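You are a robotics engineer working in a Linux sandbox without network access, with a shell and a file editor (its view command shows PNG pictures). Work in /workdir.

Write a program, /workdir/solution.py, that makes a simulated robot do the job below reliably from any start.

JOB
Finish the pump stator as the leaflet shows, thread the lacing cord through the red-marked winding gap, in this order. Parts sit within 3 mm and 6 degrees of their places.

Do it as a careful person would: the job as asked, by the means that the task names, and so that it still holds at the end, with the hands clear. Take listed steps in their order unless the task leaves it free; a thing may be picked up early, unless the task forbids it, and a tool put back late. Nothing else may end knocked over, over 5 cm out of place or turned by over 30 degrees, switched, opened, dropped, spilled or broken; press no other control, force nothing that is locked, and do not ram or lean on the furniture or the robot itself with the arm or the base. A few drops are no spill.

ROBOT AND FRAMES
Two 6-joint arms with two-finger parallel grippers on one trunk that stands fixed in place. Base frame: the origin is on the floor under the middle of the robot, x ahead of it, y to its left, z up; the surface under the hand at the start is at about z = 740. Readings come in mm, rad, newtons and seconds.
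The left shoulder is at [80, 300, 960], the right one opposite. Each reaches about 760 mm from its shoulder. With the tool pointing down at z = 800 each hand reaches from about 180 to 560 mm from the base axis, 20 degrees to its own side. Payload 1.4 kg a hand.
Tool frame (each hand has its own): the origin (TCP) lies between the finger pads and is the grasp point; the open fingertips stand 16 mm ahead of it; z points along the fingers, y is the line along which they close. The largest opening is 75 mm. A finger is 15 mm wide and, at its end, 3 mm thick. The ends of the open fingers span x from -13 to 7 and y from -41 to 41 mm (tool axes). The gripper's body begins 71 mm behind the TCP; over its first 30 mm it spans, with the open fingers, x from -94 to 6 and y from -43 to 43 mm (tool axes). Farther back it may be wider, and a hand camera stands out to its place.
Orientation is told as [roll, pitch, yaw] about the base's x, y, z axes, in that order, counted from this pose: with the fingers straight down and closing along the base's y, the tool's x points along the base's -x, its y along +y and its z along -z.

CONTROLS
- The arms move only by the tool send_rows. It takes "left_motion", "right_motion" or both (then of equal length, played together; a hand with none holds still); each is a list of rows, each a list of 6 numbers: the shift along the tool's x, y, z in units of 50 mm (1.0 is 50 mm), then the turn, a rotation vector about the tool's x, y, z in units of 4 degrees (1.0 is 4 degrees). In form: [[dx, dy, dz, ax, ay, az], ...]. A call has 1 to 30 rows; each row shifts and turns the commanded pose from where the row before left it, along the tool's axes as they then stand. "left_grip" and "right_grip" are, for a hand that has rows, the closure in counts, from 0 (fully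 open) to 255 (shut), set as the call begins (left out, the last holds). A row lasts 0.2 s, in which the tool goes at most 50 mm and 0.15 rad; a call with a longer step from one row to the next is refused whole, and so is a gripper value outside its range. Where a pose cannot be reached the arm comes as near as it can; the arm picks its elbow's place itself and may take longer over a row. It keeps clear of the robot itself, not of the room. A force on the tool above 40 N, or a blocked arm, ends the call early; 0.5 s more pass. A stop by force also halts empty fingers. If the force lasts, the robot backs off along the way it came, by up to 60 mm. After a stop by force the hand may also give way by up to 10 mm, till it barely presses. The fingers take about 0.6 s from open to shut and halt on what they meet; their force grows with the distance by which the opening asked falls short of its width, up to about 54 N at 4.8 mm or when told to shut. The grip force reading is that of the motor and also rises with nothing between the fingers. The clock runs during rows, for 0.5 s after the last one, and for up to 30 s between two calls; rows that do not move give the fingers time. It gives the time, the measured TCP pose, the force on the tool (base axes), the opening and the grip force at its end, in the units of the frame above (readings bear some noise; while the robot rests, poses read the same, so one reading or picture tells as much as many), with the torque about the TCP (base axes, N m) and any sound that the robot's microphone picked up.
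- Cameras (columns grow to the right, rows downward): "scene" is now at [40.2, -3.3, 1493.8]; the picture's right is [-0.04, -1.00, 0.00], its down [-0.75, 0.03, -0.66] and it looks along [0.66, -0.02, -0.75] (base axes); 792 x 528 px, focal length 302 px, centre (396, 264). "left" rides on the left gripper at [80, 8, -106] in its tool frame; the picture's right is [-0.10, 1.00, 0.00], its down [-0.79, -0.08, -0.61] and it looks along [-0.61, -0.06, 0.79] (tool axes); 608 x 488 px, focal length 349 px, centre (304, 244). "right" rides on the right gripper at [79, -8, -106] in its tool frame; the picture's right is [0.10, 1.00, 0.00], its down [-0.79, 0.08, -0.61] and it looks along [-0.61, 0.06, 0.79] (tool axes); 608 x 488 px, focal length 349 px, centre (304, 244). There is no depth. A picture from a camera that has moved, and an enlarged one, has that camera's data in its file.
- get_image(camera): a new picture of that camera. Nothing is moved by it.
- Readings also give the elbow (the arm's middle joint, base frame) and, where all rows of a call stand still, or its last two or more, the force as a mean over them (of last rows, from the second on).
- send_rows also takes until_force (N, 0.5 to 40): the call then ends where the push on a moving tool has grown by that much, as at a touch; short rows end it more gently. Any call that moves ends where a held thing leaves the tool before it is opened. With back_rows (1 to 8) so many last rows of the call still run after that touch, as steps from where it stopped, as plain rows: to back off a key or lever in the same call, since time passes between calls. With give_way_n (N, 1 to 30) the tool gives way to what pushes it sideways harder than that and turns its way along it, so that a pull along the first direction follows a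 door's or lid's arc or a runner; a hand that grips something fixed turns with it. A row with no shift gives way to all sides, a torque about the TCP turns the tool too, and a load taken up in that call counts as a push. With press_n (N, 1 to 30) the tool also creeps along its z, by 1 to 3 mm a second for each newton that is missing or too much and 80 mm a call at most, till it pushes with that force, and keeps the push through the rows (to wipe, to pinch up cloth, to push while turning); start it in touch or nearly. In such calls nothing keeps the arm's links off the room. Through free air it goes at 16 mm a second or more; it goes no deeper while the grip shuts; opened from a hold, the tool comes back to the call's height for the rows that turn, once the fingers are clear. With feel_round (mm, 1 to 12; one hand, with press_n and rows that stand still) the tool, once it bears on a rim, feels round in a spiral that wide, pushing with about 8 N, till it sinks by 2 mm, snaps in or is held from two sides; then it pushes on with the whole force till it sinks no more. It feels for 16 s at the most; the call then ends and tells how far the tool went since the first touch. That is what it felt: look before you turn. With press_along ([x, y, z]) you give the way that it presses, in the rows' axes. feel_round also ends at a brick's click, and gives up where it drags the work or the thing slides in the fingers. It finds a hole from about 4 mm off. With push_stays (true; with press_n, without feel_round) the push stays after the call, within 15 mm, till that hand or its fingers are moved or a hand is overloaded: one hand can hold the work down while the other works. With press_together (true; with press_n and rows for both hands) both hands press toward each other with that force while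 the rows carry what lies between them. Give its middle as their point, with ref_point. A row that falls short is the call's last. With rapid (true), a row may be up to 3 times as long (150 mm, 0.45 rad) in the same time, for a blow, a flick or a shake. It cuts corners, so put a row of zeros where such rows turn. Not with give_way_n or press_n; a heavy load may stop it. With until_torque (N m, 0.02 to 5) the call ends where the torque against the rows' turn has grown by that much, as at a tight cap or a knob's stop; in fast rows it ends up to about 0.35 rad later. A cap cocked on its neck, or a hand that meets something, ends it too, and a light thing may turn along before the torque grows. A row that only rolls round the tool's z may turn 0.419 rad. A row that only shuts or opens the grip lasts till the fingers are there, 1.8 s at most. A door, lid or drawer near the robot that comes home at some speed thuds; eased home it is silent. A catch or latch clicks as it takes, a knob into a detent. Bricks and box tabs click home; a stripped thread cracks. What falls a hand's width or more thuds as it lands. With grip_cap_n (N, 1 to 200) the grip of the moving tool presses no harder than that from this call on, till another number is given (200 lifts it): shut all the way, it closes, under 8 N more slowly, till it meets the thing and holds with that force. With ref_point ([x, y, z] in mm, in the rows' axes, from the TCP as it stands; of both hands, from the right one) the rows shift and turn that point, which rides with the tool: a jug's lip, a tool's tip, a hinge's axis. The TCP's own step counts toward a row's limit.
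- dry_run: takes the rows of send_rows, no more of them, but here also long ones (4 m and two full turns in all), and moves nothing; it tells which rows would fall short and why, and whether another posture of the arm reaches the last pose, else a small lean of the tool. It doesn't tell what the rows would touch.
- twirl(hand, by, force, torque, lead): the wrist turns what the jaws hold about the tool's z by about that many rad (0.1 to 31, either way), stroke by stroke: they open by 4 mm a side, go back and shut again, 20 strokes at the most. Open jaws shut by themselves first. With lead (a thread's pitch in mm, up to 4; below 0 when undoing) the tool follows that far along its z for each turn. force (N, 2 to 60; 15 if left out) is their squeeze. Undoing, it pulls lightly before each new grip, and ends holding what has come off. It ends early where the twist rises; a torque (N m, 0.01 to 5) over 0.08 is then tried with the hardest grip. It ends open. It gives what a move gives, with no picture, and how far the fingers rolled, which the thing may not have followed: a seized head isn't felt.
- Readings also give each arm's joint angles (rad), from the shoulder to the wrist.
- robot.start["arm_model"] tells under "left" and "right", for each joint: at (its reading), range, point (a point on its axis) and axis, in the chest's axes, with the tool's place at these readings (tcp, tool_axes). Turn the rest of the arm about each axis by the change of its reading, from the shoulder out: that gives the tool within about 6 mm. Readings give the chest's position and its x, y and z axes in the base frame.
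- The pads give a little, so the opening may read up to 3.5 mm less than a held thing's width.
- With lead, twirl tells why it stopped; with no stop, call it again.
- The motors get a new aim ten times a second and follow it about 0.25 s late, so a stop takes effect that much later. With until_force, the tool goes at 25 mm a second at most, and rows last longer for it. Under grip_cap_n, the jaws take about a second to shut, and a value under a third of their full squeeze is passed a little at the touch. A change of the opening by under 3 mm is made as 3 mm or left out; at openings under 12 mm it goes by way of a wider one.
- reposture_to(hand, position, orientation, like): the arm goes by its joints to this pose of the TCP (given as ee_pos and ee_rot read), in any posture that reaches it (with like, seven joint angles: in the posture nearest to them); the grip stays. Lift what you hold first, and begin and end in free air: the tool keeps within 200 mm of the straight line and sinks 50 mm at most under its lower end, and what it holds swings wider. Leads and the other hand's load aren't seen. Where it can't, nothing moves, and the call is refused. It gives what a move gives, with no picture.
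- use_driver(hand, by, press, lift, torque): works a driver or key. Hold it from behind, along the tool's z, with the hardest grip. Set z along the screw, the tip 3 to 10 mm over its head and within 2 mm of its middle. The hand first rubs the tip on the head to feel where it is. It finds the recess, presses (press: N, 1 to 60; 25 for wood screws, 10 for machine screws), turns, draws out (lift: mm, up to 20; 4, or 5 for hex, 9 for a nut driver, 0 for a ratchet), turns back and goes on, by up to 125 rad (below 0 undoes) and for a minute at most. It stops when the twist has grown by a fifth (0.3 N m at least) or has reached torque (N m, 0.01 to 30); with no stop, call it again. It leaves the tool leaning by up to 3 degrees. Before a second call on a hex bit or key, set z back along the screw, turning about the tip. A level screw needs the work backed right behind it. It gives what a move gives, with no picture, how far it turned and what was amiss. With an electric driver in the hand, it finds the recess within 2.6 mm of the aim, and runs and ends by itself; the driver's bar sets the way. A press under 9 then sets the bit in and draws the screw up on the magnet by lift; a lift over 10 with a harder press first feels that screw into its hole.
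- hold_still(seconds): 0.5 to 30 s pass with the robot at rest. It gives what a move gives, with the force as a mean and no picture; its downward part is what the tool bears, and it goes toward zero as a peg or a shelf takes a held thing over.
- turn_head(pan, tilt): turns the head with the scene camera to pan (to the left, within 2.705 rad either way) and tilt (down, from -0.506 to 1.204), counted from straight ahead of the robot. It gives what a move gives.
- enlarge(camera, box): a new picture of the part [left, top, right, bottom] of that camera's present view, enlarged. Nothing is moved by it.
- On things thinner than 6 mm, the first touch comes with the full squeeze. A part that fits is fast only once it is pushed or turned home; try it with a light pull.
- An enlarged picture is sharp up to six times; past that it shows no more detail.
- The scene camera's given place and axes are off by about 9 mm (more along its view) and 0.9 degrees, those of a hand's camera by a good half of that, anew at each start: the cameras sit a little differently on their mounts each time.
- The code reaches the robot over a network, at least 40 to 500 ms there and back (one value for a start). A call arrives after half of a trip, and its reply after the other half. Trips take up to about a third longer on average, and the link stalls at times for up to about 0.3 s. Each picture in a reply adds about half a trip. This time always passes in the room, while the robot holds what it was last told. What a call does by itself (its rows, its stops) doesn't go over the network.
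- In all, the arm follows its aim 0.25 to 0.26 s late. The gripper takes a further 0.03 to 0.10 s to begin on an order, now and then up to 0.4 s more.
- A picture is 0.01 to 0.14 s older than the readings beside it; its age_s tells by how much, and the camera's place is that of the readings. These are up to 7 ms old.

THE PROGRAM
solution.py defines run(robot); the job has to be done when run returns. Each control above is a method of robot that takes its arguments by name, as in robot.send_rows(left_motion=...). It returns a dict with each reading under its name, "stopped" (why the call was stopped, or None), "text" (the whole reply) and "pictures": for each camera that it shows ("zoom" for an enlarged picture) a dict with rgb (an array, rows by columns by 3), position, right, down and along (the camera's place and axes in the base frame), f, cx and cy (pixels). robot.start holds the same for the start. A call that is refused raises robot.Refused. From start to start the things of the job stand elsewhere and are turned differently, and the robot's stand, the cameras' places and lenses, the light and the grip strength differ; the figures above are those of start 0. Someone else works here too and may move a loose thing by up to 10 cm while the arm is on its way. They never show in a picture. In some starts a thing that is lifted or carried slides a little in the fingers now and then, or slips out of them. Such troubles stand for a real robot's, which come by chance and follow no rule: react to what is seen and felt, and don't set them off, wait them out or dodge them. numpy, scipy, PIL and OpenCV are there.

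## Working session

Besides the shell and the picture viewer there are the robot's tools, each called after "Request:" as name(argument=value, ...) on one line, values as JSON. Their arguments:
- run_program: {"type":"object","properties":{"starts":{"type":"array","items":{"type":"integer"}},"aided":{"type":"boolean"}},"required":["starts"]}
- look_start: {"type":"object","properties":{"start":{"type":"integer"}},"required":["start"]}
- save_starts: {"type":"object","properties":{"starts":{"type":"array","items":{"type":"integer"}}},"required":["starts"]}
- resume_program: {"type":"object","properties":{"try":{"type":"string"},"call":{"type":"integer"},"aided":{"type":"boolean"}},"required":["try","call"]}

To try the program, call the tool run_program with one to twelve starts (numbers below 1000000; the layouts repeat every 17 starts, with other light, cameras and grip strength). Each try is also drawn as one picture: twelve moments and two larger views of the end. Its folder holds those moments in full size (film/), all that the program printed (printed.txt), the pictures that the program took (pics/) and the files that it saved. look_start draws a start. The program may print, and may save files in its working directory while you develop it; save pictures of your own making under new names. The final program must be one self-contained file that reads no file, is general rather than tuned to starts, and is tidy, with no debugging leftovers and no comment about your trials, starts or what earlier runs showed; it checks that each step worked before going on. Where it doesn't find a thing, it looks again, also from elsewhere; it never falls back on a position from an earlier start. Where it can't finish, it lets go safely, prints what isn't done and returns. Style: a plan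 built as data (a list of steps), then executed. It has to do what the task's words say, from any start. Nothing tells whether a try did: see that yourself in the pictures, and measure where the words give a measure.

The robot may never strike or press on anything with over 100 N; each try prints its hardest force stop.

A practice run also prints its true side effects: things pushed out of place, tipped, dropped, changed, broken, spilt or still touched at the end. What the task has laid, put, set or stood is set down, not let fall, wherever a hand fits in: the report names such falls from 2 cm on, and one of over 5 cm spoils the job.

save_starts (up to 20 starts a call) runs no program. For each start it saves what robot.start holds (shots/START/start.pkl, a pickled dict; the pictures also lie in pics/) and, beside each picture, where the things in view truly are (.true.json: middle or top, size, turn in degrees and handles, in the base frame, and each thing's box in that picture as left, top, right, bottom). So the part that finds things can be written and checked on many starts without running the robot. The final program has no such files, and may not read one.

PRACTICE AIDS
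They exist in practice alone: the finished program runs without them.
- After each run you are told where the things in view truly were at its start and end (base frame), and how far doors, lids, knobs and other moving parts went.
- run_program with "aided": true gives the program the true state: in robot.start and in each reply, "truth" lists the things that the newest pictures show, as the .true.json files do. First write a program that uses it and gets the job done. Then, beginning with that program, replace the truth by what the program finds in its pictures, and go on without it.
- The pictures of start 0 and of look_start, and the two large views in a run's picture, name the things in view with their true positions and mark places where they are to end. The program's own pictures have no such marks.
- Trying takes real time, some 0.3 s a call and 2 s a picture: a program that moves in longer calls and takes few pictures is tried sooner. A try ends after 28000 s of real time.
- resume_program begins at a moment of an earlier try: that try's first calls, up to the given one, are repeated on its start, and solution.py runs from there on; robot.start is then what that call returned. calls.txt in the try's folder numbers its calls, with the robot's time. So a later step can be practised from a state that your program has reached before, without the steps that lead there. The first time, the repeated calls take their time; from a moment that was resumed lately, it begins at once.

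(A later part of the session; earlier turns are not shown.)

```bash
cd /workdir/dev; cat shapes.py body.py
```

```text
from vision import *

# ---------------------------------------------------------------- the stator and its parts

BENCH = -95.0


class Stator:
    """Its frame has the origin in the middle of the stack's top and x toward the open slots."""

    PITCH = 22.5
    BORE, TOOTH, OUTSIDE, STACK = 40.9, 6.23, 75.0, 50.0
    RING = (50.0, 70.0, 16.0, 31.0)
    SLOT, WEDGE_TOP, WEDGE_REST = 44.4, 11.0, 9.0
    GROOVE, GROOVE_FLOOR = 60.0, 17.0
    LEAD, COLLAR_TOP, LEAD_TOP, COLLAR, WIRE = 66.0, 39.0, 93.0, 4.25, 1.4
    LEADS = {"blue": 112.5, "yellow": 90.0, "red": 67.5}
    OPEN_SLOTS = (-56.25, -33.75, -11.25, 11.25, 33.75, 56.25)
    POCKETS = (22.5, -22.5, -67.5)
    TIES = (45, 0, -45, -90, 135, 157.5, 180, -157.5)
    GAP = -135.0
    CUFF = (47.0, 61.0, 6.1, 1.25)
    MARK = (4.55, 16.5, 62.0)
    POSTS = (180, 60, -60)
    TIE = (1.8, 49.0, 71.0, 32.0)

    def __init__(self):
        self.spots = np.vstack([line(station(angle, self.LEAD, 36)[:3, 3], station(angle, self.LEAD, 92)[:3, 3], 3)
                                for angle in self.LEADS.values()])
        self.sleeved = set()
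        self.wedged = {a for a in np.arange(-168.75, 180, self.PITCH) if a not in self.OPEN_SLOTS}

    def solid(self, points):
        x, y, z = points.T
        radius, angle = np.hypot(x, y), np.degrees(np.arctan2(y, x))
        beside = np.abs(np.radians(angle % self.PITCH - self.PITCH / 2)) * radius
        inner, outer, low, high = self.RING
        stack = (z < -0.3) & (radius > self.BORE + 0.8) & (radius < self.OUTSIDE - 0.4)
        ring = ((radius - (inner + outer) / 2) / 10.8) ** 4 + ((z - (low + high) / 2) / 8.3) ** 4 < 1
        legs = (z > 0) & (z < high - 5) & (radius > 48.5) & (radius < 61) & (beside < 4.3 + np.maximum(z - 8, 0) / 2)
        wedges = (z < self.WEDGE_TOP - 0.4) & (np.abs(radius - self.SLOT) < 1.2) & (beside < 4.2)
        return stack | ring | legs | (wedges & np.isin(self.slot_of(points), list(self.wedged)))

    def distance(self, points):
        flat = np.c_[np.hypot(points[:, 0], points[:, 1]), points[:, 2]]
        found = [box_distance(flat, (58, -45), (17, 45)), box_distance(flat, (60, 23.5), (6.5, 4)) - 4.5,
                 box_distance(flat, (54, 8), (7, 8)), box_distance(flat, (47, -91), (47, 4))]
        found += [box_distance(apply(inv(station(angle)), points), (85, 0, -58), (12, 10, 35)) for angle in self.POSTS]
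        for angle in self.LEADS.values():
            foot = station(angle, self.LEAD)[:3, 3]
            found.append(rod_distance(points, foot + Z * 31, foot + Z * (self.LEAD_TOP - 1.5), 1.5))
            found.append(rod_distance(points, foot + Z * 31, foot + Z * 36, self.COLLAR))
        found.append(np.where(np.isin(self.slot_of(points), list(self.wedged)),
                              box_distance(flat, (self.SLOT, 0), (1.6, self.WEDGE_TOP)), np.inf))
        return np.min(found, 0)

    def slot_of(self, points):
        return (np.degrees(np.arctan2(points[:, 1], points[:, 0])) // self.PITCH + 0.5) * self.PITCH

    def features(self, eye):
        def facing(T, sign):
            return sign * apply(inv(T), eye)[0] > 0.3 * np.linalg.norm(eye[:2] - T[:2, 3])

        for angle in np.arange(0, 360, self.PITCH):
            T, w = station(angle, self.BORE), self.TOOTH
            if facing(T, -1):
                yield "tooth top", moved(T, edge((0, 1 - w, 0), (0, w - 1, 0), Z, DARK, 1.2))
                for side in (-1, 1):
                    yield "tooth side", moved(T, edge((0, side * w, -1), (0, side * w, -25), side * Y, DIM, 2))
        for angle in self.wedged:
            T = station(angle, self.SLOT)
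            yield "wedge", moved(T, box_edges(apply(inv(T), eye), (1.5, 4.5), 2, self.WEDGE_TOP, RED, foot=False))
        for colour, angle in self.LEADS.items():
            centre = station(angle, self.LEAD)[:3, 3]
            cue = {"blue": BLUE, "yellow": (-1.0, 1.4, -0.3), "red": (0.4, -1.4, 1.0)}[colour]
            yield "collar", flanks(eye, centre, self.COLLAR, self.COLLAR_TOP - 7, self.COLLAR_TOP - 1, cue, 0.7)
            if colour not in self.sleeved:
                yield "lead", flanks(eye, centre, self.WIRE, self.COLLAR_TOP + 3, self.LEAD_TOP - 2, EITHER, 2.5)
                away = unit(np.r_[centre[:2] - eye[:2], 0]) * np.sign(eye[2] - self.LEAD_TOP)
                top, across = centre + Z * self.LEAD_TOP + away * 0.8, np.cross(Z, away) * 0.5
                yield "lead top", edge(top - across, top + across, Z + away, EITHER, 0.2)
        half, drop, start = self.MARK
        for radius, sign in ((self.OUTSIDE + 0.1, 1), (self.BORE - 0.1, -1)):
            T = station(self.GAP, radius)
            if facing(T, sign):
                for side in (-1, 1):
                    yield f"mark{sign}", moved(T, edge((0, side * half, -1), (0, side * half, 1 - drop), side * Y, RED, 1))
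                yield f"mark foot{sign}", moved(T, edge((0, 1 - half, -drop), (0, half - 1, -drop), -Z, RED, 0.4))
        if eye[2] > 15:
            T = station(self.GAP)
            yield "mark end", moved(T, edge((start, 1 - half, 0), (start, half - 1, 0), -X, RED, 0.6))
            for side in (-1, 1):
                yield "mark top", moved(T, edge((start + 1, side * half, 0), (74, side * half, 0), side * Y, RED, 1))
            rim = arc(self.OUTSIDE, 0, (1, 0), EITHER, 3)
            yield "rim", rim[(unit(eye - rim[:, :3]) * rim[:, 6:9]).sum(1) < 0]
        for angle in self.TIES:
            T = station(angle)
            half, inner, outer, top = self.TIE
            sight = unit(apply(inv(T), eye) - (60, 0, top))
            for side in (-1, 1):
                if sight[2] > 0.3 and abs(sight[1]) < 1.2 * sight[2]:
                    yield f"tie top {angle} {side}", moved(T, edge((56, side * half, top), (64, side * half, top), side * Y, WHITE, 1.2))
                for radius, sign in ((inner, -1), (outer, 1)):
                    if sign * sight[0] > 0.6:
                        yield f"tie{sign} {angle} {side}", moved(T, edge((radius, side * half, 20), (radius, side * half, 27), side * Y, WHITE, 1.2))
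        if np.hypot(*eye[:2]) > self.OUTSIDE + 5:
            yield "stack", flanks(eye, np.zeros(3), self.OUTSIDE, -25, -1, EITHER, 1.5)

    def edges(self, eye):
        rows = np.vstack([rows for _, rows in self.features(eye)])
        return rows[~hidden(rows[:, :3], eye, self.solid)]


def box_edges(eye, half, low, high, cue, foot=True, trim=0.8, step=1.5):
    """The contour of an upright box."""
    lows, highs = np.r_[-half[0], -half[1], low], np.r_[half[0], half[1], high]
    rows = []
    for along in range(3):
        i, j = (along + 1) % 3, (along + 2) % 3
        for si in (-1, 1):
            for sj in (-1, 1):
                corner = np.where(np.eye(3)[i] * si + np.eye(3)[j] * sj > 0, highs, lows)
                on_foot = along != 2 and corner[2] == low
                if ((eye[i] - corner[i]) * si > 0) != ((eye[j] - corner[j]) * sj > 0) and (foot or not on_foot):
                    a, b = corner.copy(), corner.copy()
                    a[along], b[along] = lows[along] + trim, highs[along] - trim
                    rows.append(edge(a, b, np.eye(3)[i] * si + np.eye(3)[j] * sj, cue, step))
    return np.vstack(rows) if rows else np.zeros((0, 12))


def level_ring(half, z):
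    return np.array([(x * half[0], y * half[1], z) for x in (-1, 1) for y in (-1, 1)])


class Part:
    """A loose part. Its frame has the origin at the end that goes in first, and z along its length."""

    TURNS, fallen, seated = (0, 180), False, False

    def __init__(self, T):
        self.T = T
        self.middle = Z * self.LENGTH / 2
        self.half = np.r_[self.HALF, self.LENGTH / 2]
        self.spots = np.vstack([line(corner, corner + Z * self.LENGTH, 4) for corner in level_ring(self.HALF, 0)])

    @classmethod
    def symmetries(cls):
        return [flip @ turn(Z, angle) for flip in (HERE, shift(Z * cls.LENGTH) @ turn(X, 180)) for angle in cls.TURNS]

    def twins(self):
        """The poses that this part may be taken to have; one from a rack keeps its sides as they are."""
        return [self.T @ S for S in self.symmetries()] if self.fallen else [self.T]

    def edges(self, eye):
        return contour(self.CORNERS, eye, self.CUE)

    def distance(self, points):
        return box_distance(points, self.middle, self.half)

    @property
    def centre(self):
        return apply(self.T, self.middle)


class Wedge(Part):
    NAME, CUE, HALF, LENGTH = "slot wedge", (1.0, -1.4, 0), (1.5, 4.5), 62.0
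    FOOT, RACK = 8.0, 28.0
    CORNERS = np.vstack([level_ring((1, 3.5), 0), level_ring(HALF, 2), level_ring(HALF, 60), level_ring((1, 3.5), 62)])


class Sleeve(Part):
    HALF, LENGTH = (4.0, 4.0), 45.0
    FOOT, RACK = 20.0, 20.0
    CORNERS = np.array([station(angle, radius, z)[:3, 3] for angle in range(0, 360, 15)
                        for radius, z in ((3.6, 0), (4.02, 0.4), (4.02, 44.6), (3.6, 45))])

    def twins(self):
        return [T @ turn(Z, angle) for T in super().twins()[::2] for angle in range(0, 360, 15)]

    def distance(self, points):
        return box_distance(np.c_[np.hypot(points[:, 0], points[:, 1]), points[:, 2]], (0, 22.5), (4, 22.5))


class BlueSleeve(Sleeve):
    NAME, CUE, COLOUR = "blue sleeve", BLUE, "blue"


class YellowSleeve(Sleeve):
    NAME, CUE, COLOUR = "yellow sleeve", YELLOW, "yellow"


class RedSleeve(Sleeve):
    NAME, CUE, COLOUR = "red sleeve", RED, "red"


class Separator(Part):
    """A thin sheet, bent round a centre that lies on its -x."""

    NAME, CUE, HALF, LENGTH = "phase separator", (-1.0, 2.0, -1.0), (0.5, 17.0), 28.0
    FOOT, RACK = 12.0, 20.0
    RADIUS, SPAN, TURNS = 60.0, 16.3, (0,)

    def __init__(self, T):
        super().__init__(T)
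        self.spots = np.array([self.on_sheet(angle, z) for angle in np.linspace(-self.SPAN, self.SPAN, 9)
                               for z in np.linspace(0, self.LENGTH, 6)])
        joints = np.array([[self.on_sheet(angle, z, out) for z in (0, self.LENGTH) for out in (-self.HALF[0], self.HALF[0])]
                           for angle in np.linspace(-self.SPAN, self.SPAN, 6)])
        self.pieces = np.concatenate([joints[:-1], joints[1:]], 1)

    def on_sheet(self, angle, z, out=0.0):
        return station(angle, self.RADIUS + out, z)[:3, 3] - X * self.RADIUS

    def edges(self, eye):
        return outline(self.pieces, eye, self.CUE)

    def distance(self, points):
        x, y, z = (points + X * self.RADIUS).T
        return box_distance(np.c_[np.hypot(x, y) - self.RADIUS, np.arctan2(y, x) * self.RADIUS, z], self.middle, self.half)


class Bodkin(Part):
    NAME, CUE, HALF, LENGTH = "lacing bodkin", YELLOW, (1.5, 2.5), 58.0
    CORNERS = np.vstack([level_ring((0.6, 0.6), 0), level_ring(HALF, 7), level_ring(HALF, 57), level_ring((1, 2), 58)])
from shapes import *

# ---------------------------------------------------------------- the arm's build


class Linkage:
    """Joints: swing, shoulder, elbow, wrist pitch, wrist side, roll; all zero stands straight up."""

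    LINKS = ((0, 0, 0), (20.0, 0, 0), (0, 0, 264.0), (0, 0, 252.2), (0, 0, 73.8), (0, 0, 0))
    AXES = (Z, Y, Y, Y, X, Z)
    TOOL = (43.5, 0, 166.7)
    LOW = np.array([-2.5, -1.5, 0.0, -1.29, -1.53, -2.05])
    HIGH = np.array([2.5, 2.05, 2.8, 1.77, 1.53, 2.05])

    def __init__(self, root):
        self.root = root

    def frames(self, joints):
        T, frames = self.root, []
        for link, axis, angle in zip(self.LINKS, self.AXES, joints):
            T = T @ pose(rot(axis * angle), link)
            frames.append(T)
        return frames + [T @ shift(self.TOOL)]

    def tool(self, joints):
        return self.frames(joints)[-1]

    def solve(self, T):
        """The joint angles for tool poses, and how many mm the arm could stretch farther."""
        upper, fore, last = (link[2] for link in self.LINKS[2:5])
        T = inv(self.root) @ T
        x, y, z = (T[..., :3, :] @ np.r_[np.negative(self.TOOL), 1]).T
        swing = np.arctan2(y, x)
        north, west, upward = (T[..., k, :3].T for k in range(3))
        forward, sideways = north * np.cos(swing) + west * np.sin(swing), west * np.cos(swing) - north * np.sin(swing)
        pitch = np.pi - np.arctan2(forward[2], -upward[2])
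        side, roll = -np.arcsin(np.clip(sideways[2], -1, 1)), np.arctan2(sideways[0], sideways[1])
        ahead, up = np.hypot(x, y) - self.LINKS[1][0] - last * np.sin(pitch), z - last * np.cos(pitch)
        span = np.hypot(ahead, up)
        elbow = np.arccos(np.clip((span ** 2 - upper ** 2 - fore ** 2) / (2 * upper * fore), -1, 1))
        shoulder = np.arctan2(ahead, up) - np.arctan2(fore * np.sin(elbow), upper + fore * np.cos(elbow))
        return np.stack([swing, shoulder, elbow, pitch - shoulder - elbow, side, roll], -1), upper + fore - span

    def spare(self, T, offsets=0.0):
        """What is left to the nearest limit, counting a degree of a joint as 2 mm of stretch."""
        joints, stretch = self.solve(T)
        below, above = joints - offsets - self.LOW, self.HIGH - joints + offsets
        return np.minimum(stretch, 2 * np.degrees(np.minimum(np.delete(below, 2, -1).min(-1), above.min(-1))))


class Gripper:
    """The hand's shape in its tool frame."""

    FRONT, TIP, ROOT = 7.0, 16.0, -71.0
    BACK = ((-71, -47, -35, -19, -1, 16), (-88, -88, -64, -42, -24, -4.2))
    THICK = ((-71, -45, -40, -10.2, 16), (22, 22, 20.4, 7.9, 3.3))
    BODY = ((-44, 0, -79), (50, 43, 8))
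    MOTOR = ((-43.5, 0, -110), (-43.5, 0, -175), 31)

    def __init__(self, side):
        self.side = side
        self.camera = np.array([90, 8 * side, -120.0])
        self.stick = (self.camera * (0, 1, 1) - X * 15, self.camera, 6)
        self.stored = {}

    def balls(self, opening):
        """Rows of centre and radius that cover its surface."""
        opening = round(opening)
        if opening not in self.stored:
            skin = []
            for z in np.r_[np.arange(self.TIP, -14, -2.0), np.arange(-14, self.ROOT, -3.0)]:
                back, thick = np.interp(z, *self.BACK), np.interp(z, *self.THICK)
                rim = [line((self.FRONT, 0, z), (self.FRONT, thick, z), 3),
                       line((self.FRONT, thick, z), (back, thick, z), 3 if z > -14 else 9),
                       line((back, thick, z), (back, 0, z), 4)]
                skin += [(np.vstack(rim) + Y * opening / 2) * (1, side, 1) for side in (-1, 1)]
            middle, half = np.array(self.BODY)
            corners = [middle + half * (x, y, 1) for x, y in ((1, 1), (1, -1), (-1, -1), (-1, 1), (1, 1))]
            skin += [line(a, b, 4) - Z * drop for a, b in zip(corners, corners[1:]) for drop in (0, 8, 16)]
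            skin = np.vstack(skin)
            rods = [(line(a, b, radius / 2), radius) for a, b, radius in (self.MOTOR, self.stick)]
            rods.append((self.camera[None], 16))
            self.stored[opening] = np.vstack([np.c_[skin, np.zeros(len(skin))]]
                                             + [np.c_[spots, np.full(len(spots), r)] for spots, r in rods])
        return self.stored[opening]

    def distance(self, points, opening):
        x, y, z = points.T
        beside = np.abs(y) - opening / 2
        finger = np.max([x - self.FRONT, (np.interp(z, *self.BACK) - x) * 0.65, -beside,
                         (beside - np.interp(z, *self.THICK)) * 0.92, z - self.TIP, self.ROOT - z], 0)
        return np.min([finger, box_distance(points, *self.BODY), rod_distance(points, *self.MOTOR),
                       rod_distance(points, *self.stick), np.linalg.norm(points - self.camera, axis=1) - 16], 0)


class Fingers:
    """The fingers' outline as their own camera sees it."""

    OUTER = ((7, 3.3, 16), (7, 7.86, -10.15), (7, 20.36, -40))
    INNER = ((7, 0, 16), (-4.15, 0, 16), (-24, 1.26, -1), (-42, 2.89, -19))

    def __init__(self, opening):
        rows = []
        for side in (-1, 1):
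            for chain, outward in ((self.OUTER, Y * side), (self.INNER, Z - X / 2)):
                corners = (np.array(chain) + Y * opening / 2) * (1, side, 1)
                rows += [edge(a + unit(b - a), b - unit(b - a), outward, EITHER, 1.2)
                         for a, b in zip(corners, corners[1:])]
        self.rows = np.vstack(rows)

    def edges(self, eye):
        return self.rows
```

```bash
cd /workdir/dev; cat arm.py bench.py
```

```text
from body import *

# ---------------------------------------------------------------- moving an arm


class Trouble(Exception):
    """A step did not work out."""


class Arm:
    """An arm's readings, the joint angles it was last told, and what is known of its errors."""

    WIDEST = 75.0
    PLAY = np.radians([0.1, 0.06, 0.06, 0.12, 0.18, 0.2])

    def __init__(self, robot, name):
        self.robot, self.name = robot, name
        first, shoulder = np.add(robot.start["arm_model"][name]["point"][:2], robot.start["chest position"])
        self.on_base = Linkage(shift(first[0], first[1], shoulder[2]))
        self.linkage = Linkage(self.on_base.root)
        self.gripper = Gripper(np.sign(first[1]))
        self.offsets, self.trimming, self.trimmed = np.zeros(6), HERE, False
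        self.note(robot.start)
        self.told = self.read.copy()
        picture = robot.start["pictures"][name]
        self.mount = inv(self.tool) @ View(picture).told
        self.lens = picture["f"], np.array(picture["rgb"].shape[1::-1])
        self.held = self.hold = self.in_hand = self.partner = self.stopped = None

    def note(self, reply):
        R = Rotation.from_euler("xyz", reply[self.name + "_ee_rot"]).as_matrix() @ POINTING_DOWN
        self.read = self.on_base.solve(pose(R, reply[self.name + "_ee_pos"]))[0]
        self.opening = reply[self.name + "_opening"]
        self.force = np.array(reply.get(self.name + "_mean force", reply[self.name + "_wrist_force"]))

    @property
    def joints(self):
        return self.read + self.offsets

    @property
    def tool(self):
        return self.linkage.tool(self.joints)

    @property
    def aim(self):
        """Where the tool would be if the joints did just as they were told."""
        return self.linkage.tool(self.told + self.offsets)

    @property
    def camera(self):
        return self.tool @ self.mount

    def joints_for(self, T):
        return self.linkage.solve(T)[0]

    def spare(self, T):
        return self.linkage.spare(T, self.offsets)

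    def limbs(self, joints):
        frames = self.linkage.frames(joints)
        elbow, wrist, hand = (frames[k][:3, 3] for k in (2, 3, 4))
        return frames[-1], [(elbow, wrist, 38), (wrist, hand, 52)]

    def balls(self, joints, opening, carrying=True):
        """The tool's pose, and rows of centre and radius that cover forearm, hand and load."""
        T, limbs = self.limbs(joints)
        hand = self.gripper.balls(opening)
        rows = [np.c_[apply(T, hand[:, :3]), hand[:, 3]]]
        rows += [np.insert(line(a, b, 25), 3, radius, 1) for a, b, radius in limbs]
        if self.held and carrying:
            rows.append(np.insert(apply(T @ self.in_hand, self.held.spots), 3, 0, 1))
        return T, np.vstack(rows)

    def distance(self, points, joints, opening):
        T, limbs = self.limbs(joints)
        found = np.min([rod_distance(points, *limb) for limb in limbs], 0)
        local = apply(inv(T), points)
        rough = np.linalg.norm(local - (0, 0, -70), axis=1) - 140
        near = rough < 30
        rough[near] = self.gripper.distance(local[near], opening)
        return np.minimum(found, rough)

    def follow(self, path, opening=None, **options):
        """Run through these true joint angles, one row each; False if something stopped the arm."""
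        if opening is not None:
            options[self.name + "_grip"] = int(np.clip(round(255 * (1 - opening / self.WIDEST)), 0, 255))
        for first in range(0, len(path), 30):
            chunk = np.array(path[first:first + 30]) - self.offsets
            poses = [self.linkage.tool(joints) for joints in [self.told, *chunk]]
            steps = [inv(a) @ b for a, b in zip(poses, poses[1:])]
            rows = [[*(step[:3, 3] / 50), *(np.degrees(rotvec(step[:3, :3])) / 4)] for step in steps]
            reply = self.robot.send_rows(**{self.name + "_motion": rows}, **options)
            for arm in (self, self.partner):
                arm.note(reply)
            self.stopped = reply["stopped"]
            self.told = self.read.copy() if self.stopped else chunk[-1]
            if self.stopped:
                return False
        return True

    def swing(self, start, goal, step=36.0):
        """Joint angles on the straight way between two postures, a row apart."""
        samples = [self.linkage.tool(joints) for joints in np.linspace(start, goal, 6)]
        gaps = np.array([apart(a, b) for a, b in zip(samples, samples[1:])])
        rows = 5 * max((gaps / (step, min(step / 5, 7.5))).max(), np.abs(goal - start).max() / 5 / 0.14)
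        return list(np.linspace(start, goal, int(rows) + 2)[1:])

    def straight(self, start, goal, step=12.0):
        """Joint angles on the straight way between two tool poses."""
        distance, angle = apart(start, goal)
        rows = int(max(distance / step, angle / min(step / 2, 7))) + 1
        twist = twist_to(start, goal)
        return [self.joints_for(nudged(start, twist * (k + 1) / rows)) for k in range(rows)]

    def glide(self, goal, step=12.0, pause=3, **options):
        path = self.straight(self.aim, goal, step)
        return self.follow(path + path[-1:] * pause, **options)

    def rest(self, rows=1, **options):
        return self.follow([self.told + self.offsets] * rows, **options)

    def trim(self, T=None):
        """Correct the arm's place by T for the neighbourhood of this posture, or take all such corrections back."""
        self.trimmed = T is not None
        T = T if self.trimmed else inv(self.trimming)
        self.linkage.root, self.trimming = T @ self.linkage.root, T @ self.trimming

    def keep(self, part, hold):
        self.held, self.hold, self.in_hand = part, hold, inv(hold.T)

    def let_go(self, gape):
        self.rest(4, opening=self.hold.width + gape)
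        self.held = None

    def sensitivity(self, point):
        """How a pose seen at this point shifts with each joint's offset and with the camera's mount."""
        frames = self.linkage.frames(self.joints)
        columns = []
        for T, axis in zip(frames, self.linkage.AXES):
            axis = T[:3, :3] @ axis
            columns.append(np.r_[np.cross(axis, point - T[:3, 3]), axis])
        return np.hstack([np.array(columns).T, leverage(frames[-1], point)])


class Calibration:
    """A Kalman filter over the robot's place at the stator, its joint offsets and its camera mounts."""

    def __init__(self, arms):
        self.slices = {arm: slice(6 + 12 * k, 18 + 12 * k) for k, arm in enumerate(arms)}
        each = np.r_[np.radians([1.0, 1.0, 1.0, 2.5, 2.5, 2.5]), spread(6, 0.5)]
        self.P = np.diag(np.r_[12, 12, 3, np.radians([0.01, 0.01, 1.0]), each, each] ** 2)

    def move_base(self, T):
        for arm in self.slices:
            arm.linkage.root = T @ arm.linkage.root

    def set_mount(self, arm, mount, covariance):
        arm.mount = mount
        block = slice(self.slices[arm].start + 6, self.slices[arm].stop)
        self.P[block, block] = covariance + np.diag(spread(0.3, 0.05) ** 2)

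    def model(self, arm, point):
        H = np.zeros((6, len(self.P)))
        H[:, self.slices[arm]] = arm.sensitivity(point)
        H[:, :6] = np.eye(6)
        H[:3, 3:6] = -cross_matrix(point)
        play = H[:, self.slices[arm]][:, :6] * arm.PLAY
        return H, play @ play.T + np.diag(spread(0.5, 0.1) ** 2)

    def doubt(self, arm, point):
        """The covariance of where this arm's camera would see a pose that is fixed to the bench."""
        H, noise = self.model(arm, point)
        return H @ self.P @ H.T + noise

    def learn(self, arm, seen, covariance):
        """Take in a sighting of the stator, given in the camera's frame."""
        total = np.zeros(len(self.P))
        for _ in range(3):
            found = arm.camera @ seen
            H, noise = self.model(arm, found[:3, 3])
            gain = self.P @ H.T @ np.linalg.inv(H @ self.P @ H.T + noise + 4 * covariance)
            change = gain @ (twist_to(found, HERE) + H @ total) - total
            total += change
            self.move_base(nudged(HERE, change[:6]))
            for each, block in self.slices.items():
                each.offsets = each.offsets + change[block][:6]
                each.mount = nudged(HERE, change[block][6:]) @ each.mount
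        self.P = (np.eye(len(self.P)) - gain @ H) @ self.P
        joints = np.arange(6) + self.slices[arm].start
        self.P[joints, joints] += (0.3 * arm.PLAY) ** 2
from arm import *

# ---------------------------------------------------------------- the bench: what stands where, and ways round it


class Bench:
    """Everything is told in the stator's frame."""

    WALL = 125.0
    PARKED = np.radians([35, 5, 88, 87, 0, 0])

    def __init__(self, robot):
        self.robot = robot
        self.arms = [Arm(robot, "left"), Arm(robot, "right")]
        self.arms[0].partner, self.arms[1].partner = self.arms[::-1]
        self.calibration = Calibration(self.arms)
        self.stator = Stator()
        self.parts, self.racks = [], []
        self.chance = np.random.default_rng(0)

    def parked(self, arm):
        return self.PARKED * (arm.gripper.side, 1, 1, 1, 1, 1)

    def standing(self, without=()):
        return [part for part in self.parts if part not in without and all(arm.held is not part for arm in self.arms)]

    def gap(self, balls, without=()):
        """From these balls to the nearest thing on the bench, as far as that is under 30 mm."""
        points, radii = balls[:, :3], balls[:, 3]
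        gap = min(30, (np.minimum(points[:, 2] - BENCH, self.WALL - points[:, 0]) - radii).min())
        things = [(self.stator.distance, HERE, np.zeros(3), (97, 97, 95))] if self.stator not in without else []
        things += [(part.distance, part.T, part.middle, part.half + 2) for part in self.standing(without)]
        things += [(None, HERE, *rack) for rack in self.racks]
        for measure, T, middle, half in things:
            near = (np.abs(points - apply(T, middle)) - np.abs(T[:3, :3]) @ half).max(1) < gap + radii
            if near.any():
                local = apply(inv(T), points[near])
                gap = min(gap, ((measure(local) if measure else box_distance(local, middle, half)) - radii[near]).min())
        return gap

    def clearance(self, arm, joints, opening=None, without=(), carrying=True):
        """The least gap between this arm, in this posture, and the things on the bench."""
        opening = arm.opening if opening is None else opening
        T, balls = arm.balls(joints, opening, carrying)
        gap = self.gap(balls, without)
        spots = np.vstack([self.stator.spots] + [apply(part.T, part.spots) for part in self.standing(without)
                                                 if np.linalg.norm(part.centre - T[:3, 3]) < 200])
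        return min(gap, arm.gripper.distance(apply(inv(T), spots), opening).min() - 1.5)

    def elbow_room(self, arm, joints, others=None, openings=None):
        """The least gap between the two arms."""
        other = arm.partner
        sides = list(zip((arm, other), (joints, other.joints if others is None else others),
                         openings or (arm.opening, other.opening)))
        gaps = []
        for first, second in (sides, sides[::-1]):
            balls = first[0].balls(*first[1:], carrying=openings is None)[1]
            gaps.append((second[0].distance(balls[:, :3], *second[1:]) - balls[:, 3]).min())
        return min(gaps)

    def free(self, arm, path, gap, room):
        return all(self.clearance(arm, joints) > gap and self.elbow_room(arm, joints) > room
                   for joints in path[len(path) // 2::-1] + path[len(path) // 2 + 1:])

    def raised(self, arm, joints, lift, back):
        T = shift(Z * lift) @ arm.linkage.tool(joints) @ shift(-Z * back)
        return arm.joints_for(T) if arm.spare(T) > 0 else joints

    def route(self, arm, goal):
        """A short clear way by the joints from where the arm is told to be to the goal."""
        start = arm.told + arm.offsets
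        gap = min(14, 0.7 * min(self.clearance(arm, start), self.clearance(arm, goal)) - 0.5)
        room = min(25, 0.7 * min(self.elbow_room(arm, start), self.elbow_room(arm, goal)) - 0.5)
        detours = ((0, 0), (50, 0), (25, 50), (110, 20), (70, 110), (190, 50), (0, 70), (150, 160))
        heads, tails = ([self.raised(arm, end, *detour) for detour in detours] for end in (start, goal))
        ways = [[start, head, tail, goal] for head in heads for tail in tails]
        ways += [[start, head, self.parked(arm), tail, goal] for head in heads for tail in tails]
        known = {}
        for way in sorted(ways, key=lambda way: np.abs(np.diff(way, axis=0) * (3, 3, 2, 1, 1, 0.5)).max(1).sum()):
            legs = [(a, b) for a, b in zip(way, way[1:]) if np.abs(a - b).max() > 1e-6]
            for a, b in legs:
                key = a.tobytes() + b.tobytes()
                if key not in known:
                    known[key] = self.free(arm, arm.swing(a, b, 12), gap, room)
                if not known[key]:
                    break
            else:
                return [joints for a, b in legs for joints in arm.swing(a, b) + [b]][:-1]
        return None

    def travel(self, arm, goal, opening=None):
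        """Take the arm to these joint angles, sending the other arm aside if it is in the way."""
        other = arm.partner
        if opening is None and np.abs(arm.told + arm.offsets - goal).max() < 0.01:
            return
        path = self.route(arm, goal) if other.held or self.elbow_room(arm, goal) > 8 else None
        if path is None and not other.held and np.abs(other.joints - self.parked(other)).max() > 0.1:
            self.travel(other, self.parked(other))
            path = self.route(arm, goal)
        if path is None:
            raise Trouble(f"no clear way for the {arm.name} arm")
        arm.trim()
        if not arm.follow(path + [goal] * 4, opening):
            raise Trouble(f"the {arm.name} arm was stopped: {arm.stopped}")
```

```bash
cd /workdir/dev; cat eyes.py grips.py
```

```text
from bench import *

# ---------------------------------------------------------------- looking


def direction(azimuth, elevation):
    return (turn(Z, azimuth) @ turn(Y, -elevation))[:3, 0]


class Eyes(Bench):
    def photo(self, arm, point, span):
        """A picture that covers span mm round the point, from an arm's camera or (None) the head's."""
        T, (f, size) = (arm.camera, arm.lens) if arm else (self.head, self.head_lens)
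        local = apply(inv(T), point)
        half = size / 2 / np.clip(size[1] * local[2] / (span * f), 1, 6)
        middle = np.clip(size / 2 + f * local[:2] / max(local[2], 1), half, size - half)
        box = [float(value) for value in (*(middle - half), *(middle + half))]
        view = View(self.robot.enlarge(camera=arm.name if arm else "scene", box=box)["pictures"]["zoom"], T)
        view.arm = arm
        return view

    def screen(self, view, target):
        """Tell the view what may stand in front of the target."""
        view.screens = [self.solid_for(view.arm, view.T, target)]
        return view

    def solid_for(self, watcher, camera, target):
        def solid(points):
            inside = np.zeros(len(points), bool)
            if target is not self.stator:
                near = (np.abs(points) < 96).all(1)
                inside[near] = self.stator.solid(points[near])
            boxes = [(part.T, part.middle, part.half + 1.5) for part in self.parts if part is not target]
            for T, middle, half in boxes + [(HERE, *rack) for rack in self.racks]:
                if np.linalg.norm(apply(T, middle) - points[0]) < 200:
                    inside |= (np.abs(apply(inv(T), points) - middle) < half).all(1)
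            for arm in self.arms:
                if arm is watcher:
                    local = apply(arm.mount @ inv(camera), points)
                    near = (np.abs(local - (-40, 0, -35)) < (55, 65, 56)).all(1)
                    inside[near] |= arm.gripper.distance(local[near], arm.opening) < 0.8
                else:
                    inside |= arm.distance(points, arm.joints, arm.opening) < 2.5
            return inside
        return solid

    def sight_stator(self, view, tries=1):
        """Set a hand camera's picture right by the stator in it, and learn from that."""
        arm = view.arm
        doubt = np.diag(spread(1.5, 0.3) ** 2)
        if not arm.trimmed:
            doubt = 3 * doubt + 2 * self.calibration.doubt(arm, np.zeros(3))
        fit = locate(self.stator, [self.screen(view, self.stator)], HERE, doubt, tries)
        log("stator", arm.name, fit.share, fit.count, twist_to(HERE, fit.T), view=view, items=[(self.stator, fit.T)])
        if fit.share < 0.48 or fit.count < 50:
            return False
        seen = inv(view.T) @ fit.T
        if not arm.trimmed:
            self.calibration.learn(arm, seen, fit.covariance)
        arm.trim(inv(arm.camera @ seen))
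        view.T = arm.camera
        return True

    def eyes_round(self, point, elevations, distances, count):
        """Random places for a camera round the point."""
        return [point + direction(self.chance.uniform(-180, 180), self.chance.uniform(*elevations))
                * self.chance.uniform(*distances) for _ in range(count)]

    def viewpoints(self, arm, point, eye, tries, field=((-0.4, 0.4), (-0.42, -0.3))):
        """Reachable postures with the camera at eye and the point in this field of its picture."""
        sight = unit(point - eye)
        right = unit(np.cross(Z, sight))
        for _ in range(tries):
            spot = unit(np.r_[self.chance.uniform(*np.transpose(field)), 1])
            R = (np.c_[right, np.cross(sight, right), sight] @ rot(Z * self.chance.uniform(-2.4, 2.4))
                 @ rot(unit(np.cross(spot, Z)) * np.arccos(spot[2])))
            T = pose(R, eye) @ inv(arm.mount)
            if arm.spare(T) > 12:
                yield arm.joints_for(T)

    def find_mount(self, arm):
        """Find where the camera sits on its hand from the open fingers in its picture."""
        R = arm.mount[:3, :3]
        doubt = np.diag(spread(1, 0.5) ** 2)
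        doubt[:3, :3] = R @ np.diag([5.0, 5.0, 9.0]) ** 2 @ R.T
        view = self.photo(arm, apply(arm.tool, (0, 0, -5)), 125)
        view.T = arm.mount
        fit = locate(Fingers(arm.opening), [view], HERE, doubt, 24, 5)
        log("mount", arm.name, fit.share, twist_to(HERE, fit.T), view=view, items=[(Fingers(arm.opening), fit.T)])
        if fit.share > 0.75:
            self.calibration.set_mount(arm, inv(fit.T) @ arm.mount, fit.covariance)
        return fit.share > 0.75

    def find_stator(self):
        """Find the copper ring in the head's picture, then the whole stator in an enlarged one."""
        picture = self.robot.get_image(camera="scene")["pictures"]["scene"]
        view = View(picture)
        self.head, self.head_lens = view.told, (view.f, view.size)
        grid = np.stack(np.meshgrid(np.arange(300, 800, 4.0), np.arange(-450, 450, 4.0), 740 - BENCH + 25), -1)[:, :, 0]
        radius = 4 * np.hypot(*np.meshgrid(np.arange(-25, 26), np.arange(-25, 26)))
        ring, beside = np.abs(radius - 60) < 9, (radius < 35) | (np.abs(radius - 89) < 9)
        copper = sample(view.log, view.project(grid)[0]) @ np.float32(COPPER)
        score = cv2.filter2D(copper, -1, ring / ring.sum() - beside / beside.sum())
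        peaks = np.argwhere(score == cv2.dilate(score, np.ones((25, 25), np.uint8)))
        for peak in sorted(map(tuple, peaks), key=lambda peak: -score[peak])[:2]:
            view = self.photo(None, grid[peak], 240)
            for yaw in (0, 0, 7, -7, 15, -15):
                guess = shift(grid[peak] - Z * 25) @ turn(Z, yaw)
                fit = locate(self.stator, [view], guess, np.r_[9, 9, 9, np.radians([1, 1, 2])], 20)
                log("scene", fit.share, fit.count, fit.T[:3, 3], view=view, items=[(self.stator, fit.T)])
                if fit.share > 0.55:
                    self.head = inv(fit.T) @ view.told
                    middle = view.at_height(view.project(fit.T[:3, 3])[0], 740 - BENCH)
                    self.calibration.move_base(inv(shift(middle) @ turn(Z, np.degrees(rotvec(fit.T[:3, :3])[2]) / 2)))
                    return True
        return False

    def calibrate(self, arm, sightings=4):
        """Look at the stator from several unlike postures to learn the arm's errors."""
        options = [joints for eye in self.eyes_round(Z * 15, (38, 65), (210, 300), 1500)
                   for joints in self.viewpoints(arm, Z * 15, eye, 2) if arm.linkage.tool(joints)[2, 3] > 135][:60]
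        visited, good = [], 0
        for _ in range(sightings + 4):
            usable = [joints for joints in options if self.clearance(arm, joints) > 25]
            if visited:
                joints = max(usable, key=lambda joints: min(np.linalg.norm(joints - old) for old in visited))
            else:
                joints = min(usable, key=lambda joints: np.abs(joints[4:]).sum())
            visited.append(joints)
            self.travel(arm, joints, 0)
            good += self.sight_stator(self.photo(arm, Z * 15, 190 if good else 260), 30 if good < 3 else 10)
            if good == sightings:
                return
        raise Trouble(f"the {arm.name} camera could not find the stator")

    def search(self, kind, view, T, floor):
        """Fits of this kind of part, posed like T but anywhere in the picture; nothing shows under floor."""
        shape, fits = kind(T), []
        level = apply(T, shape.middle)[2]
        view.screens = [lambda points: points[:, 2] < floor]
        for column in np.linspace(0.1, 0.9, 5):
            middle = view.at_height(view.size * (column, 0.5), level)
            here = shift(middle - apply(T, shape.middle)) @ T
            edges = moved(here, shape.edges(apply(inv(here), view.T[:3, 3])))
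            for score, way in scan(view, edges[edges[:, 2] > floor + 1], middle, 4):
                if score > 0.25 and abs(view.project(middle + way)[0][0] / view.size[0] - column) < 0.13:
                    fit = refine(shape, [view], shift(way) @ here, np.r_[6, 6, 1.2, np.radians([1.5, 1.5, 5])], (5, 4, 3, 2))
                    fits.append((score * fit.share, fit))
        return fits

    def survey(self, wanted):
        """Find the parts that stand in their racks; wanted tells how many there are of each kind."""
        sightings = {kind: [] for kind in wanted}
        for point in [(-60, y, BENCH + 30) for y in (235, -230, -430)]:
            view = self.photo(None, point, 240)
            for kind in wanted:
                sightings[kind] += self.search(kind, view, shift(0, 0, BENCH + kind.FOOT), BENCH + kind.RACK)
        for kind, count in wanted.items():
            log(kind.NAME, [(round(m, 2), fit.T[:3, 3].round(1)) for m, fit in sorted(sightings[kind], key=lambda s: -s[0])][:10])
            found = []
            for merit, fit in sorted(sightings[kind], key=lambda sighting: -sighting[0]):
                place = fit.T[:3, 3]
                if np.hypot(*place[:2]) > 100 and all(np.hypot(*(place - part.T[:3, 3])[:2]) > 20 for part in self.parts + found):
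                    found.append(kind(fit.T))
            if issubclass(kind, RedSleeve):
                others = [part.centre for part in self.parts if isinstance(part, Sleeve)]
                found.sort(key=lambda part: np.linalg.norm(part.centre - np.mean(others, 0)) > 90)
            self.parts += found[:count]
        self.racks = [(np.r_[part.T[:2, 3], BENCH + part.RACK / 2], np.array([25, 28, part.RACK / 2])) for part in self.parts]
from eyes import *

# ---------------------------------------------------------------- choosing grips


def scarce(margin, ample, weight):
    """The cost of a margin that is less than ample."""
    return weight * max(1 / margin - 1 / ample, 0)


class Hold:
    """A way to hold a part: the tool's pose in the part's frame, and the width between the pads."""

    def __init__(self, T, width, cost=0.0):
        self.T, self.width, self.cost = T, width, cost


def pinch(height, heading, tilt, bite):
    """The tool's pose with its fingertips bite mm beyond a part's middle line at this height."""
    return shift(Z * height) @ tool_axes(heading, tilt) @ shift(Z * (bite - Gripper.TIP))


def sheet_pinch(side, along, tilt, dip=7.0):
    """Pads on a separator's faces, coming from one side, their lowest corner dip mm under its top edge."""
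    slope = np.tan(np.radians(tilt))
    behind, ahead = min(17 - along, dip * slope), min(17 + along, dip / slope, 12 * np.cos(np.radians(tilt)))
    middle = along + (behind - ahead) / 2
    chord = shift(-X * Separator.RADIUS) @ station(side * np.degrees(middle / Separator.RADIUS), Separator.RADIUS)
    corner = shift(0, side * (along - middle), Separator.LENGTH - dip)
    return chord @ corner @ tool_axes(-90 * side, tilt) @ shift(-Gripper.FRONT, 0, -Gripper.TIP)


@functools.lru_cache(None)
def holds_for(kind):
    if kind is Wedge:
        holds = [Hold(pinch(59, 0, tilt, 5), 9, abs(tilt - 53) / 4) for tilt in (20, 35, 44, 47, 50, 53, 56, 59, 62, 65, 80)]
        holds += [Hold(pinch(31, 0, tilt, 5), 9, 2) for tilt in (70, 90, 110)]
        holds += [Hold(pinch(height, 0, 90, 1.2), 9, 8) for height in (31, 50)]
    elif kind is Separator:
        holds = [Hold(sheet_pinch(side, along, tilt), 1, abs(tilt - 45) / 8 + abs(along) / 10)
                 for side in (-1, 1) for along in (-12, -4, 4, 11) for tilt in (26, 34, 42, 50, 58, 64, 70, 74, 78)]
    else:
        holds = [Hold(pinch(41, 0, tilt, 5), 8, abs(tilt - 50) / 6) for tilt in range(35, 72, 5)]
        holds += [Hold(pinch(height, 0, 90, 3.5), 8, 8) for height in (8, 37)]
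    return [Hold(S @ hold.T, hold.width, hold.cost) for S in kind.symmetries() for hold in holds]


class Seat:
    """Where a part belongs: its pose, how far it slides in, and between which lifts it may be let go."""

    def __init__(self, name, kind, T, stroke, lifts, ways):
        self.name, self.kind, self.T, self.stroke = name, kind, T, stroke
        self.least, self.drop = lifts
        self.ways = [(T @ way, cost) for way, cost in ways]


def wedge_seat(angle):
    stroke = Wedge.LENGTH - Stator.WEDGE_REST
    return Seat(f"slot wedge at {angle:g} degrees", Wedge, station(angle, Stator.SLOT, -stroke), stroke, (27, 36), [(HERE, 0)])


def separator_seat(angle):
    ways = [(turn(Y, lean), lean / 2) for lean in range(0, 25, 4)]
    return Seat(f"phase separator at {angle:g} degrees", Separator, station(angle, Stator.GROOVE, Stator.GROOVE_FLOOR),
                Stator.RING[3] - Stator.GROOVE_FLOOR, (3, 9), ways)


def sleeve_seat(kind):
    ways = [(turn(Z, angle), 0) for angle in range(0, 360, 15)]
    return Seat(f"{kind.NAME} on its lead", kind, station(Stator.LEADS[kind.COLOUR], Stator.LEAD, Stator.COLLAR_TOP),
                Stator.LEAD_TOP - Stator.COLLAR_TOP, (3, 18), ways)


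# The (arm, hold) pairs in turn, the pose that the last one leads to, the lift at which it lets go,
# and the part to begin with at its pose.
Chain = collections.namedtuple("Chain", "links way lift part start", defaults=(None, None, None))


class Planner(Eyes):
    """Finds a chain of holds, from hand to hand if need be, that takes a part into its seat."""

    GAPE, BACK_OFF, HOVER, APPROACH = 13.0, 35.0, 11.0, 40.0
    HANDOVER = 25.0

    def __init__(self, robot):
        super().__init__(robot)
        self.stances, self.meetings, self.finger_gaps = {}, {}, {}

    def room_at(self, arm, T, opening, part):
        return self.clearance(arm, arm.joints_for(T), opening, (part,), False)

    def delivery_cost(self, arm, hold, seat, way, part):
        """The cost of leading a part to this pose with this hold, and the lift at which to let it go."""
        mouth = shift(Z * seat.stroke) @ way
        gap = self.room_at(arm, shift(Z * seat.drop) @ way @ hold.T, hold.width + 3, part)
        for up in (0, self.HOVER) if gap > 0.3 else ():
            gap = min(gap, self.room_at(arm, shift(Z * up) @ mouth @ hold.T, hold.width, part))
        unseen = hidden(mouth[None, :3, 3] + Z * 2, (mouth @ hold.T @ arm.mount)[:3, 3], self.stator.solid).any()
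        options = [(np.inf, None)]
        for lift in np.arange(seat.drop, seat.least - 0.1, -3.0):
            T = shift(Z * lift) @ way @ hold.T
            gap = min(gap, self.room_at(arm, T, hold.width + 3, part)) if gap > 0.3 else gap
            if gap <= 0.3 or arm.spare(T) < 4:
                break
            options.append((8 * unseen + (lift - seat.least) / 2 + scarce(gap, 3.8, 16), lift))
        return min(options, key=lambda option: option[0])

    def pick_poses(self, tool):
        return np.array([tool, tool @ shift(-Z * self.BACK_OFF), shift(Z * 45) @ tool])

    def pick_cost(self, arm, T, hold, part):
        gap = self.room_at(arm, T @ hold.T, hold.width, part)
        for tool in self.pick_poses(T @ hold.T)[:2] if gap > 0 else ():
            gap = min(gap, self.room_at(arm, tool, hold.width + self.GAPE, part))
        return scarce(gap + 0.5, 6, 6) if gap > 0 else np.inf

    def handover_cost(self, giver, given, taken):
        gap = self.finger_gap(giver, given, giver.partner, taken)
        return scarce(gap, 12, 50) if gap > 3 and self.meeting(giver, given, taken) is not None else np.inf

    def finger_gap(self, giver, given, taker, taken):
        """The least gap between two hands that hold the same part, or come to it or leave it."""
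        key = giver.name, given.T.tobytes(), taken.T.tobytes()
        if key not in self.finger_gaps:
            gaps = []
            for first, one, second, other in ((giver, given, taker, taken), (taker, taken, giver, given)):
                for back, gape in ((0, 0), (0, self.GAPE), (self.BACK_OFF / 2, self.GAPE)):
                    if min(gaps, default=1) > 0:
                        balls = first.gripper.balls(one.width + gape)[::2]
                        points = apply(inv(other.T) @ one.T @ shift(-Z * back), balls[:, :3])
                        gaps.append((second.gripper.distance(points, other.width) - balls[:, 3]).min())
            self.finger_gaps[key] = min(gaps)
        return self.finger_gaps[key]

    def meeting(self, giver, given, taken):
        """A pose of the giver's tool, low over the bench's free middle, at which the other hand can take over."""
        key = giver.name, given.T.tobytes(), taken.T.tobytes()
        if key not in self.meetings:
            self.meetings[key] = self.find_meeting(giver, given, giver.partner, taken)
        return self.meetings[key]

    def find_meeting(self, giver, given, taker, taken):
        if giver.name not in self.stances:
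            middle = (giver.linkage.root[:3, 3] + taker.linkage.root[:3, 3]) / 2
            tools = np.tile(HERE, (40000, 1, 1))
            tools[:, :3, :3] = Rotation.from_quat(self.chance.normal(size=(len(tools), 4))).as_matrix()
            tools[:, :3, 3] = self.chance.uniform((-230, middle[1] - 70, 10), (-130, middle[1] + 70, 150), (len(tools), 3))
            self.stances[giver.name] = tools[np.minimum(giver.spare(tools), giver.spare(tools @ shift(-Z * self.BACK_OFF))) > 20]
        tools = self.stances[giver.name]
        others = tools @ inv(given.T) @ taken.T
        spares = np.min([giver.spare(tools), taker.spare(others), taker.spare(others @ shift(-Z * self.BACK_OFF))], 0)
        merits = np.minimum(spares, 45) - tools[:, 2, 3] / 8
        openings = given.width + self.GAPE, taken.width + self.GAPE
        for k in [k for k in np.argsort(-merits)[:25] if spares[k] > 14]:
            own, other = giver.joints_for(tools[k]), taker.joints_for(others[k])
            if (min(self.clearance(arm, joints, 25, carrying=False) for arm, joints in ((giver, own), (taker, other))) > 25
                    and self.elbow_room(giver, own, other, openings) > 1):
                return tools[k]
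        return None

    def chain(self, seat, parts, holder=None):
        """The cheapest chain into the seat, searched backward; costly checks wait till their turn comes."""
        holds = {arm: holds_for(seat.kind) + [arm.hold] * (arm is holder) for arm in self.arms}
        queue, order, settled = [], itertools.count(), set()

        def offer(cost, chain, check=None):
            if cost < np.inf:
                heapq.heappush(queue, (cost, next(order), chain, check))

        ways = np.array([way for way, _ in seat.ways])
        for arm in self.arms:
            for hold in holds[arm]:
                spares = np.min([arm.spare(shift(Z * lift) @ ways @ hold.T) for lift in (seat.drop, seat.stroke + self.APPROACH)], 0)
                for (way, cost), spare in zip(seat.ways, spares):
                    if spare > 4:
                        offer(hold.cost + cost + scarce(spare, 45, 60), Chain([(arm, hold)], way), "delivery")
        while queue:
            cost, _, chain, check = heapq.heappop(queue)
            arm, hold = chain.links[0]
            if check == "pick":
                offer(cost + self.pick_cost(arm, chain.start, hold, chain.part), chain)
            elif chain.part:
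                log("chain", cost, [(arm.name, holds[arm].index(hold)) for arm, hold in chain.links], chain.lift)
                return chain
            elif (arm, hold) in settled:
                continue
            elif check == "delivery":
                extra, lift = self.delivery_cost(arm, hold, seat, chain.way, holder and holder.held)
                offer(cost + extra, chain._replace(lift=lift))
            elif check == "handover":
                offer(cost + self.handover_cost(arm, hold, chain.links[1][1]), chain)
            else:
                settled.add((arm, hold))
                if arm is holder and hold is holder.hold:
                    offer(cost, chain._replace(part=holder.held))
                for part in [] if holder else parts:
                    for T in part.twins():
                        spare = arm.spare(self.pick_poses(T @ hold.T)).min()
                        if spare > 6:
                            offer(cost + scarce(spare, 45, 60), chain._replace(part=part, start=T), "pick")
                for before in holds[arm.partner] if len(chain.links) < 4 else ():
                    if before.T[:3, 2] @ hold.T[:3, 2] < 0.2:
                        offer(cost + self.HANDOVER + before.cost,
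                              chain._replace(links=[(arm.partner, before)] + chain.links), "handover")
        raise Trouble("no grip takes it there")
```

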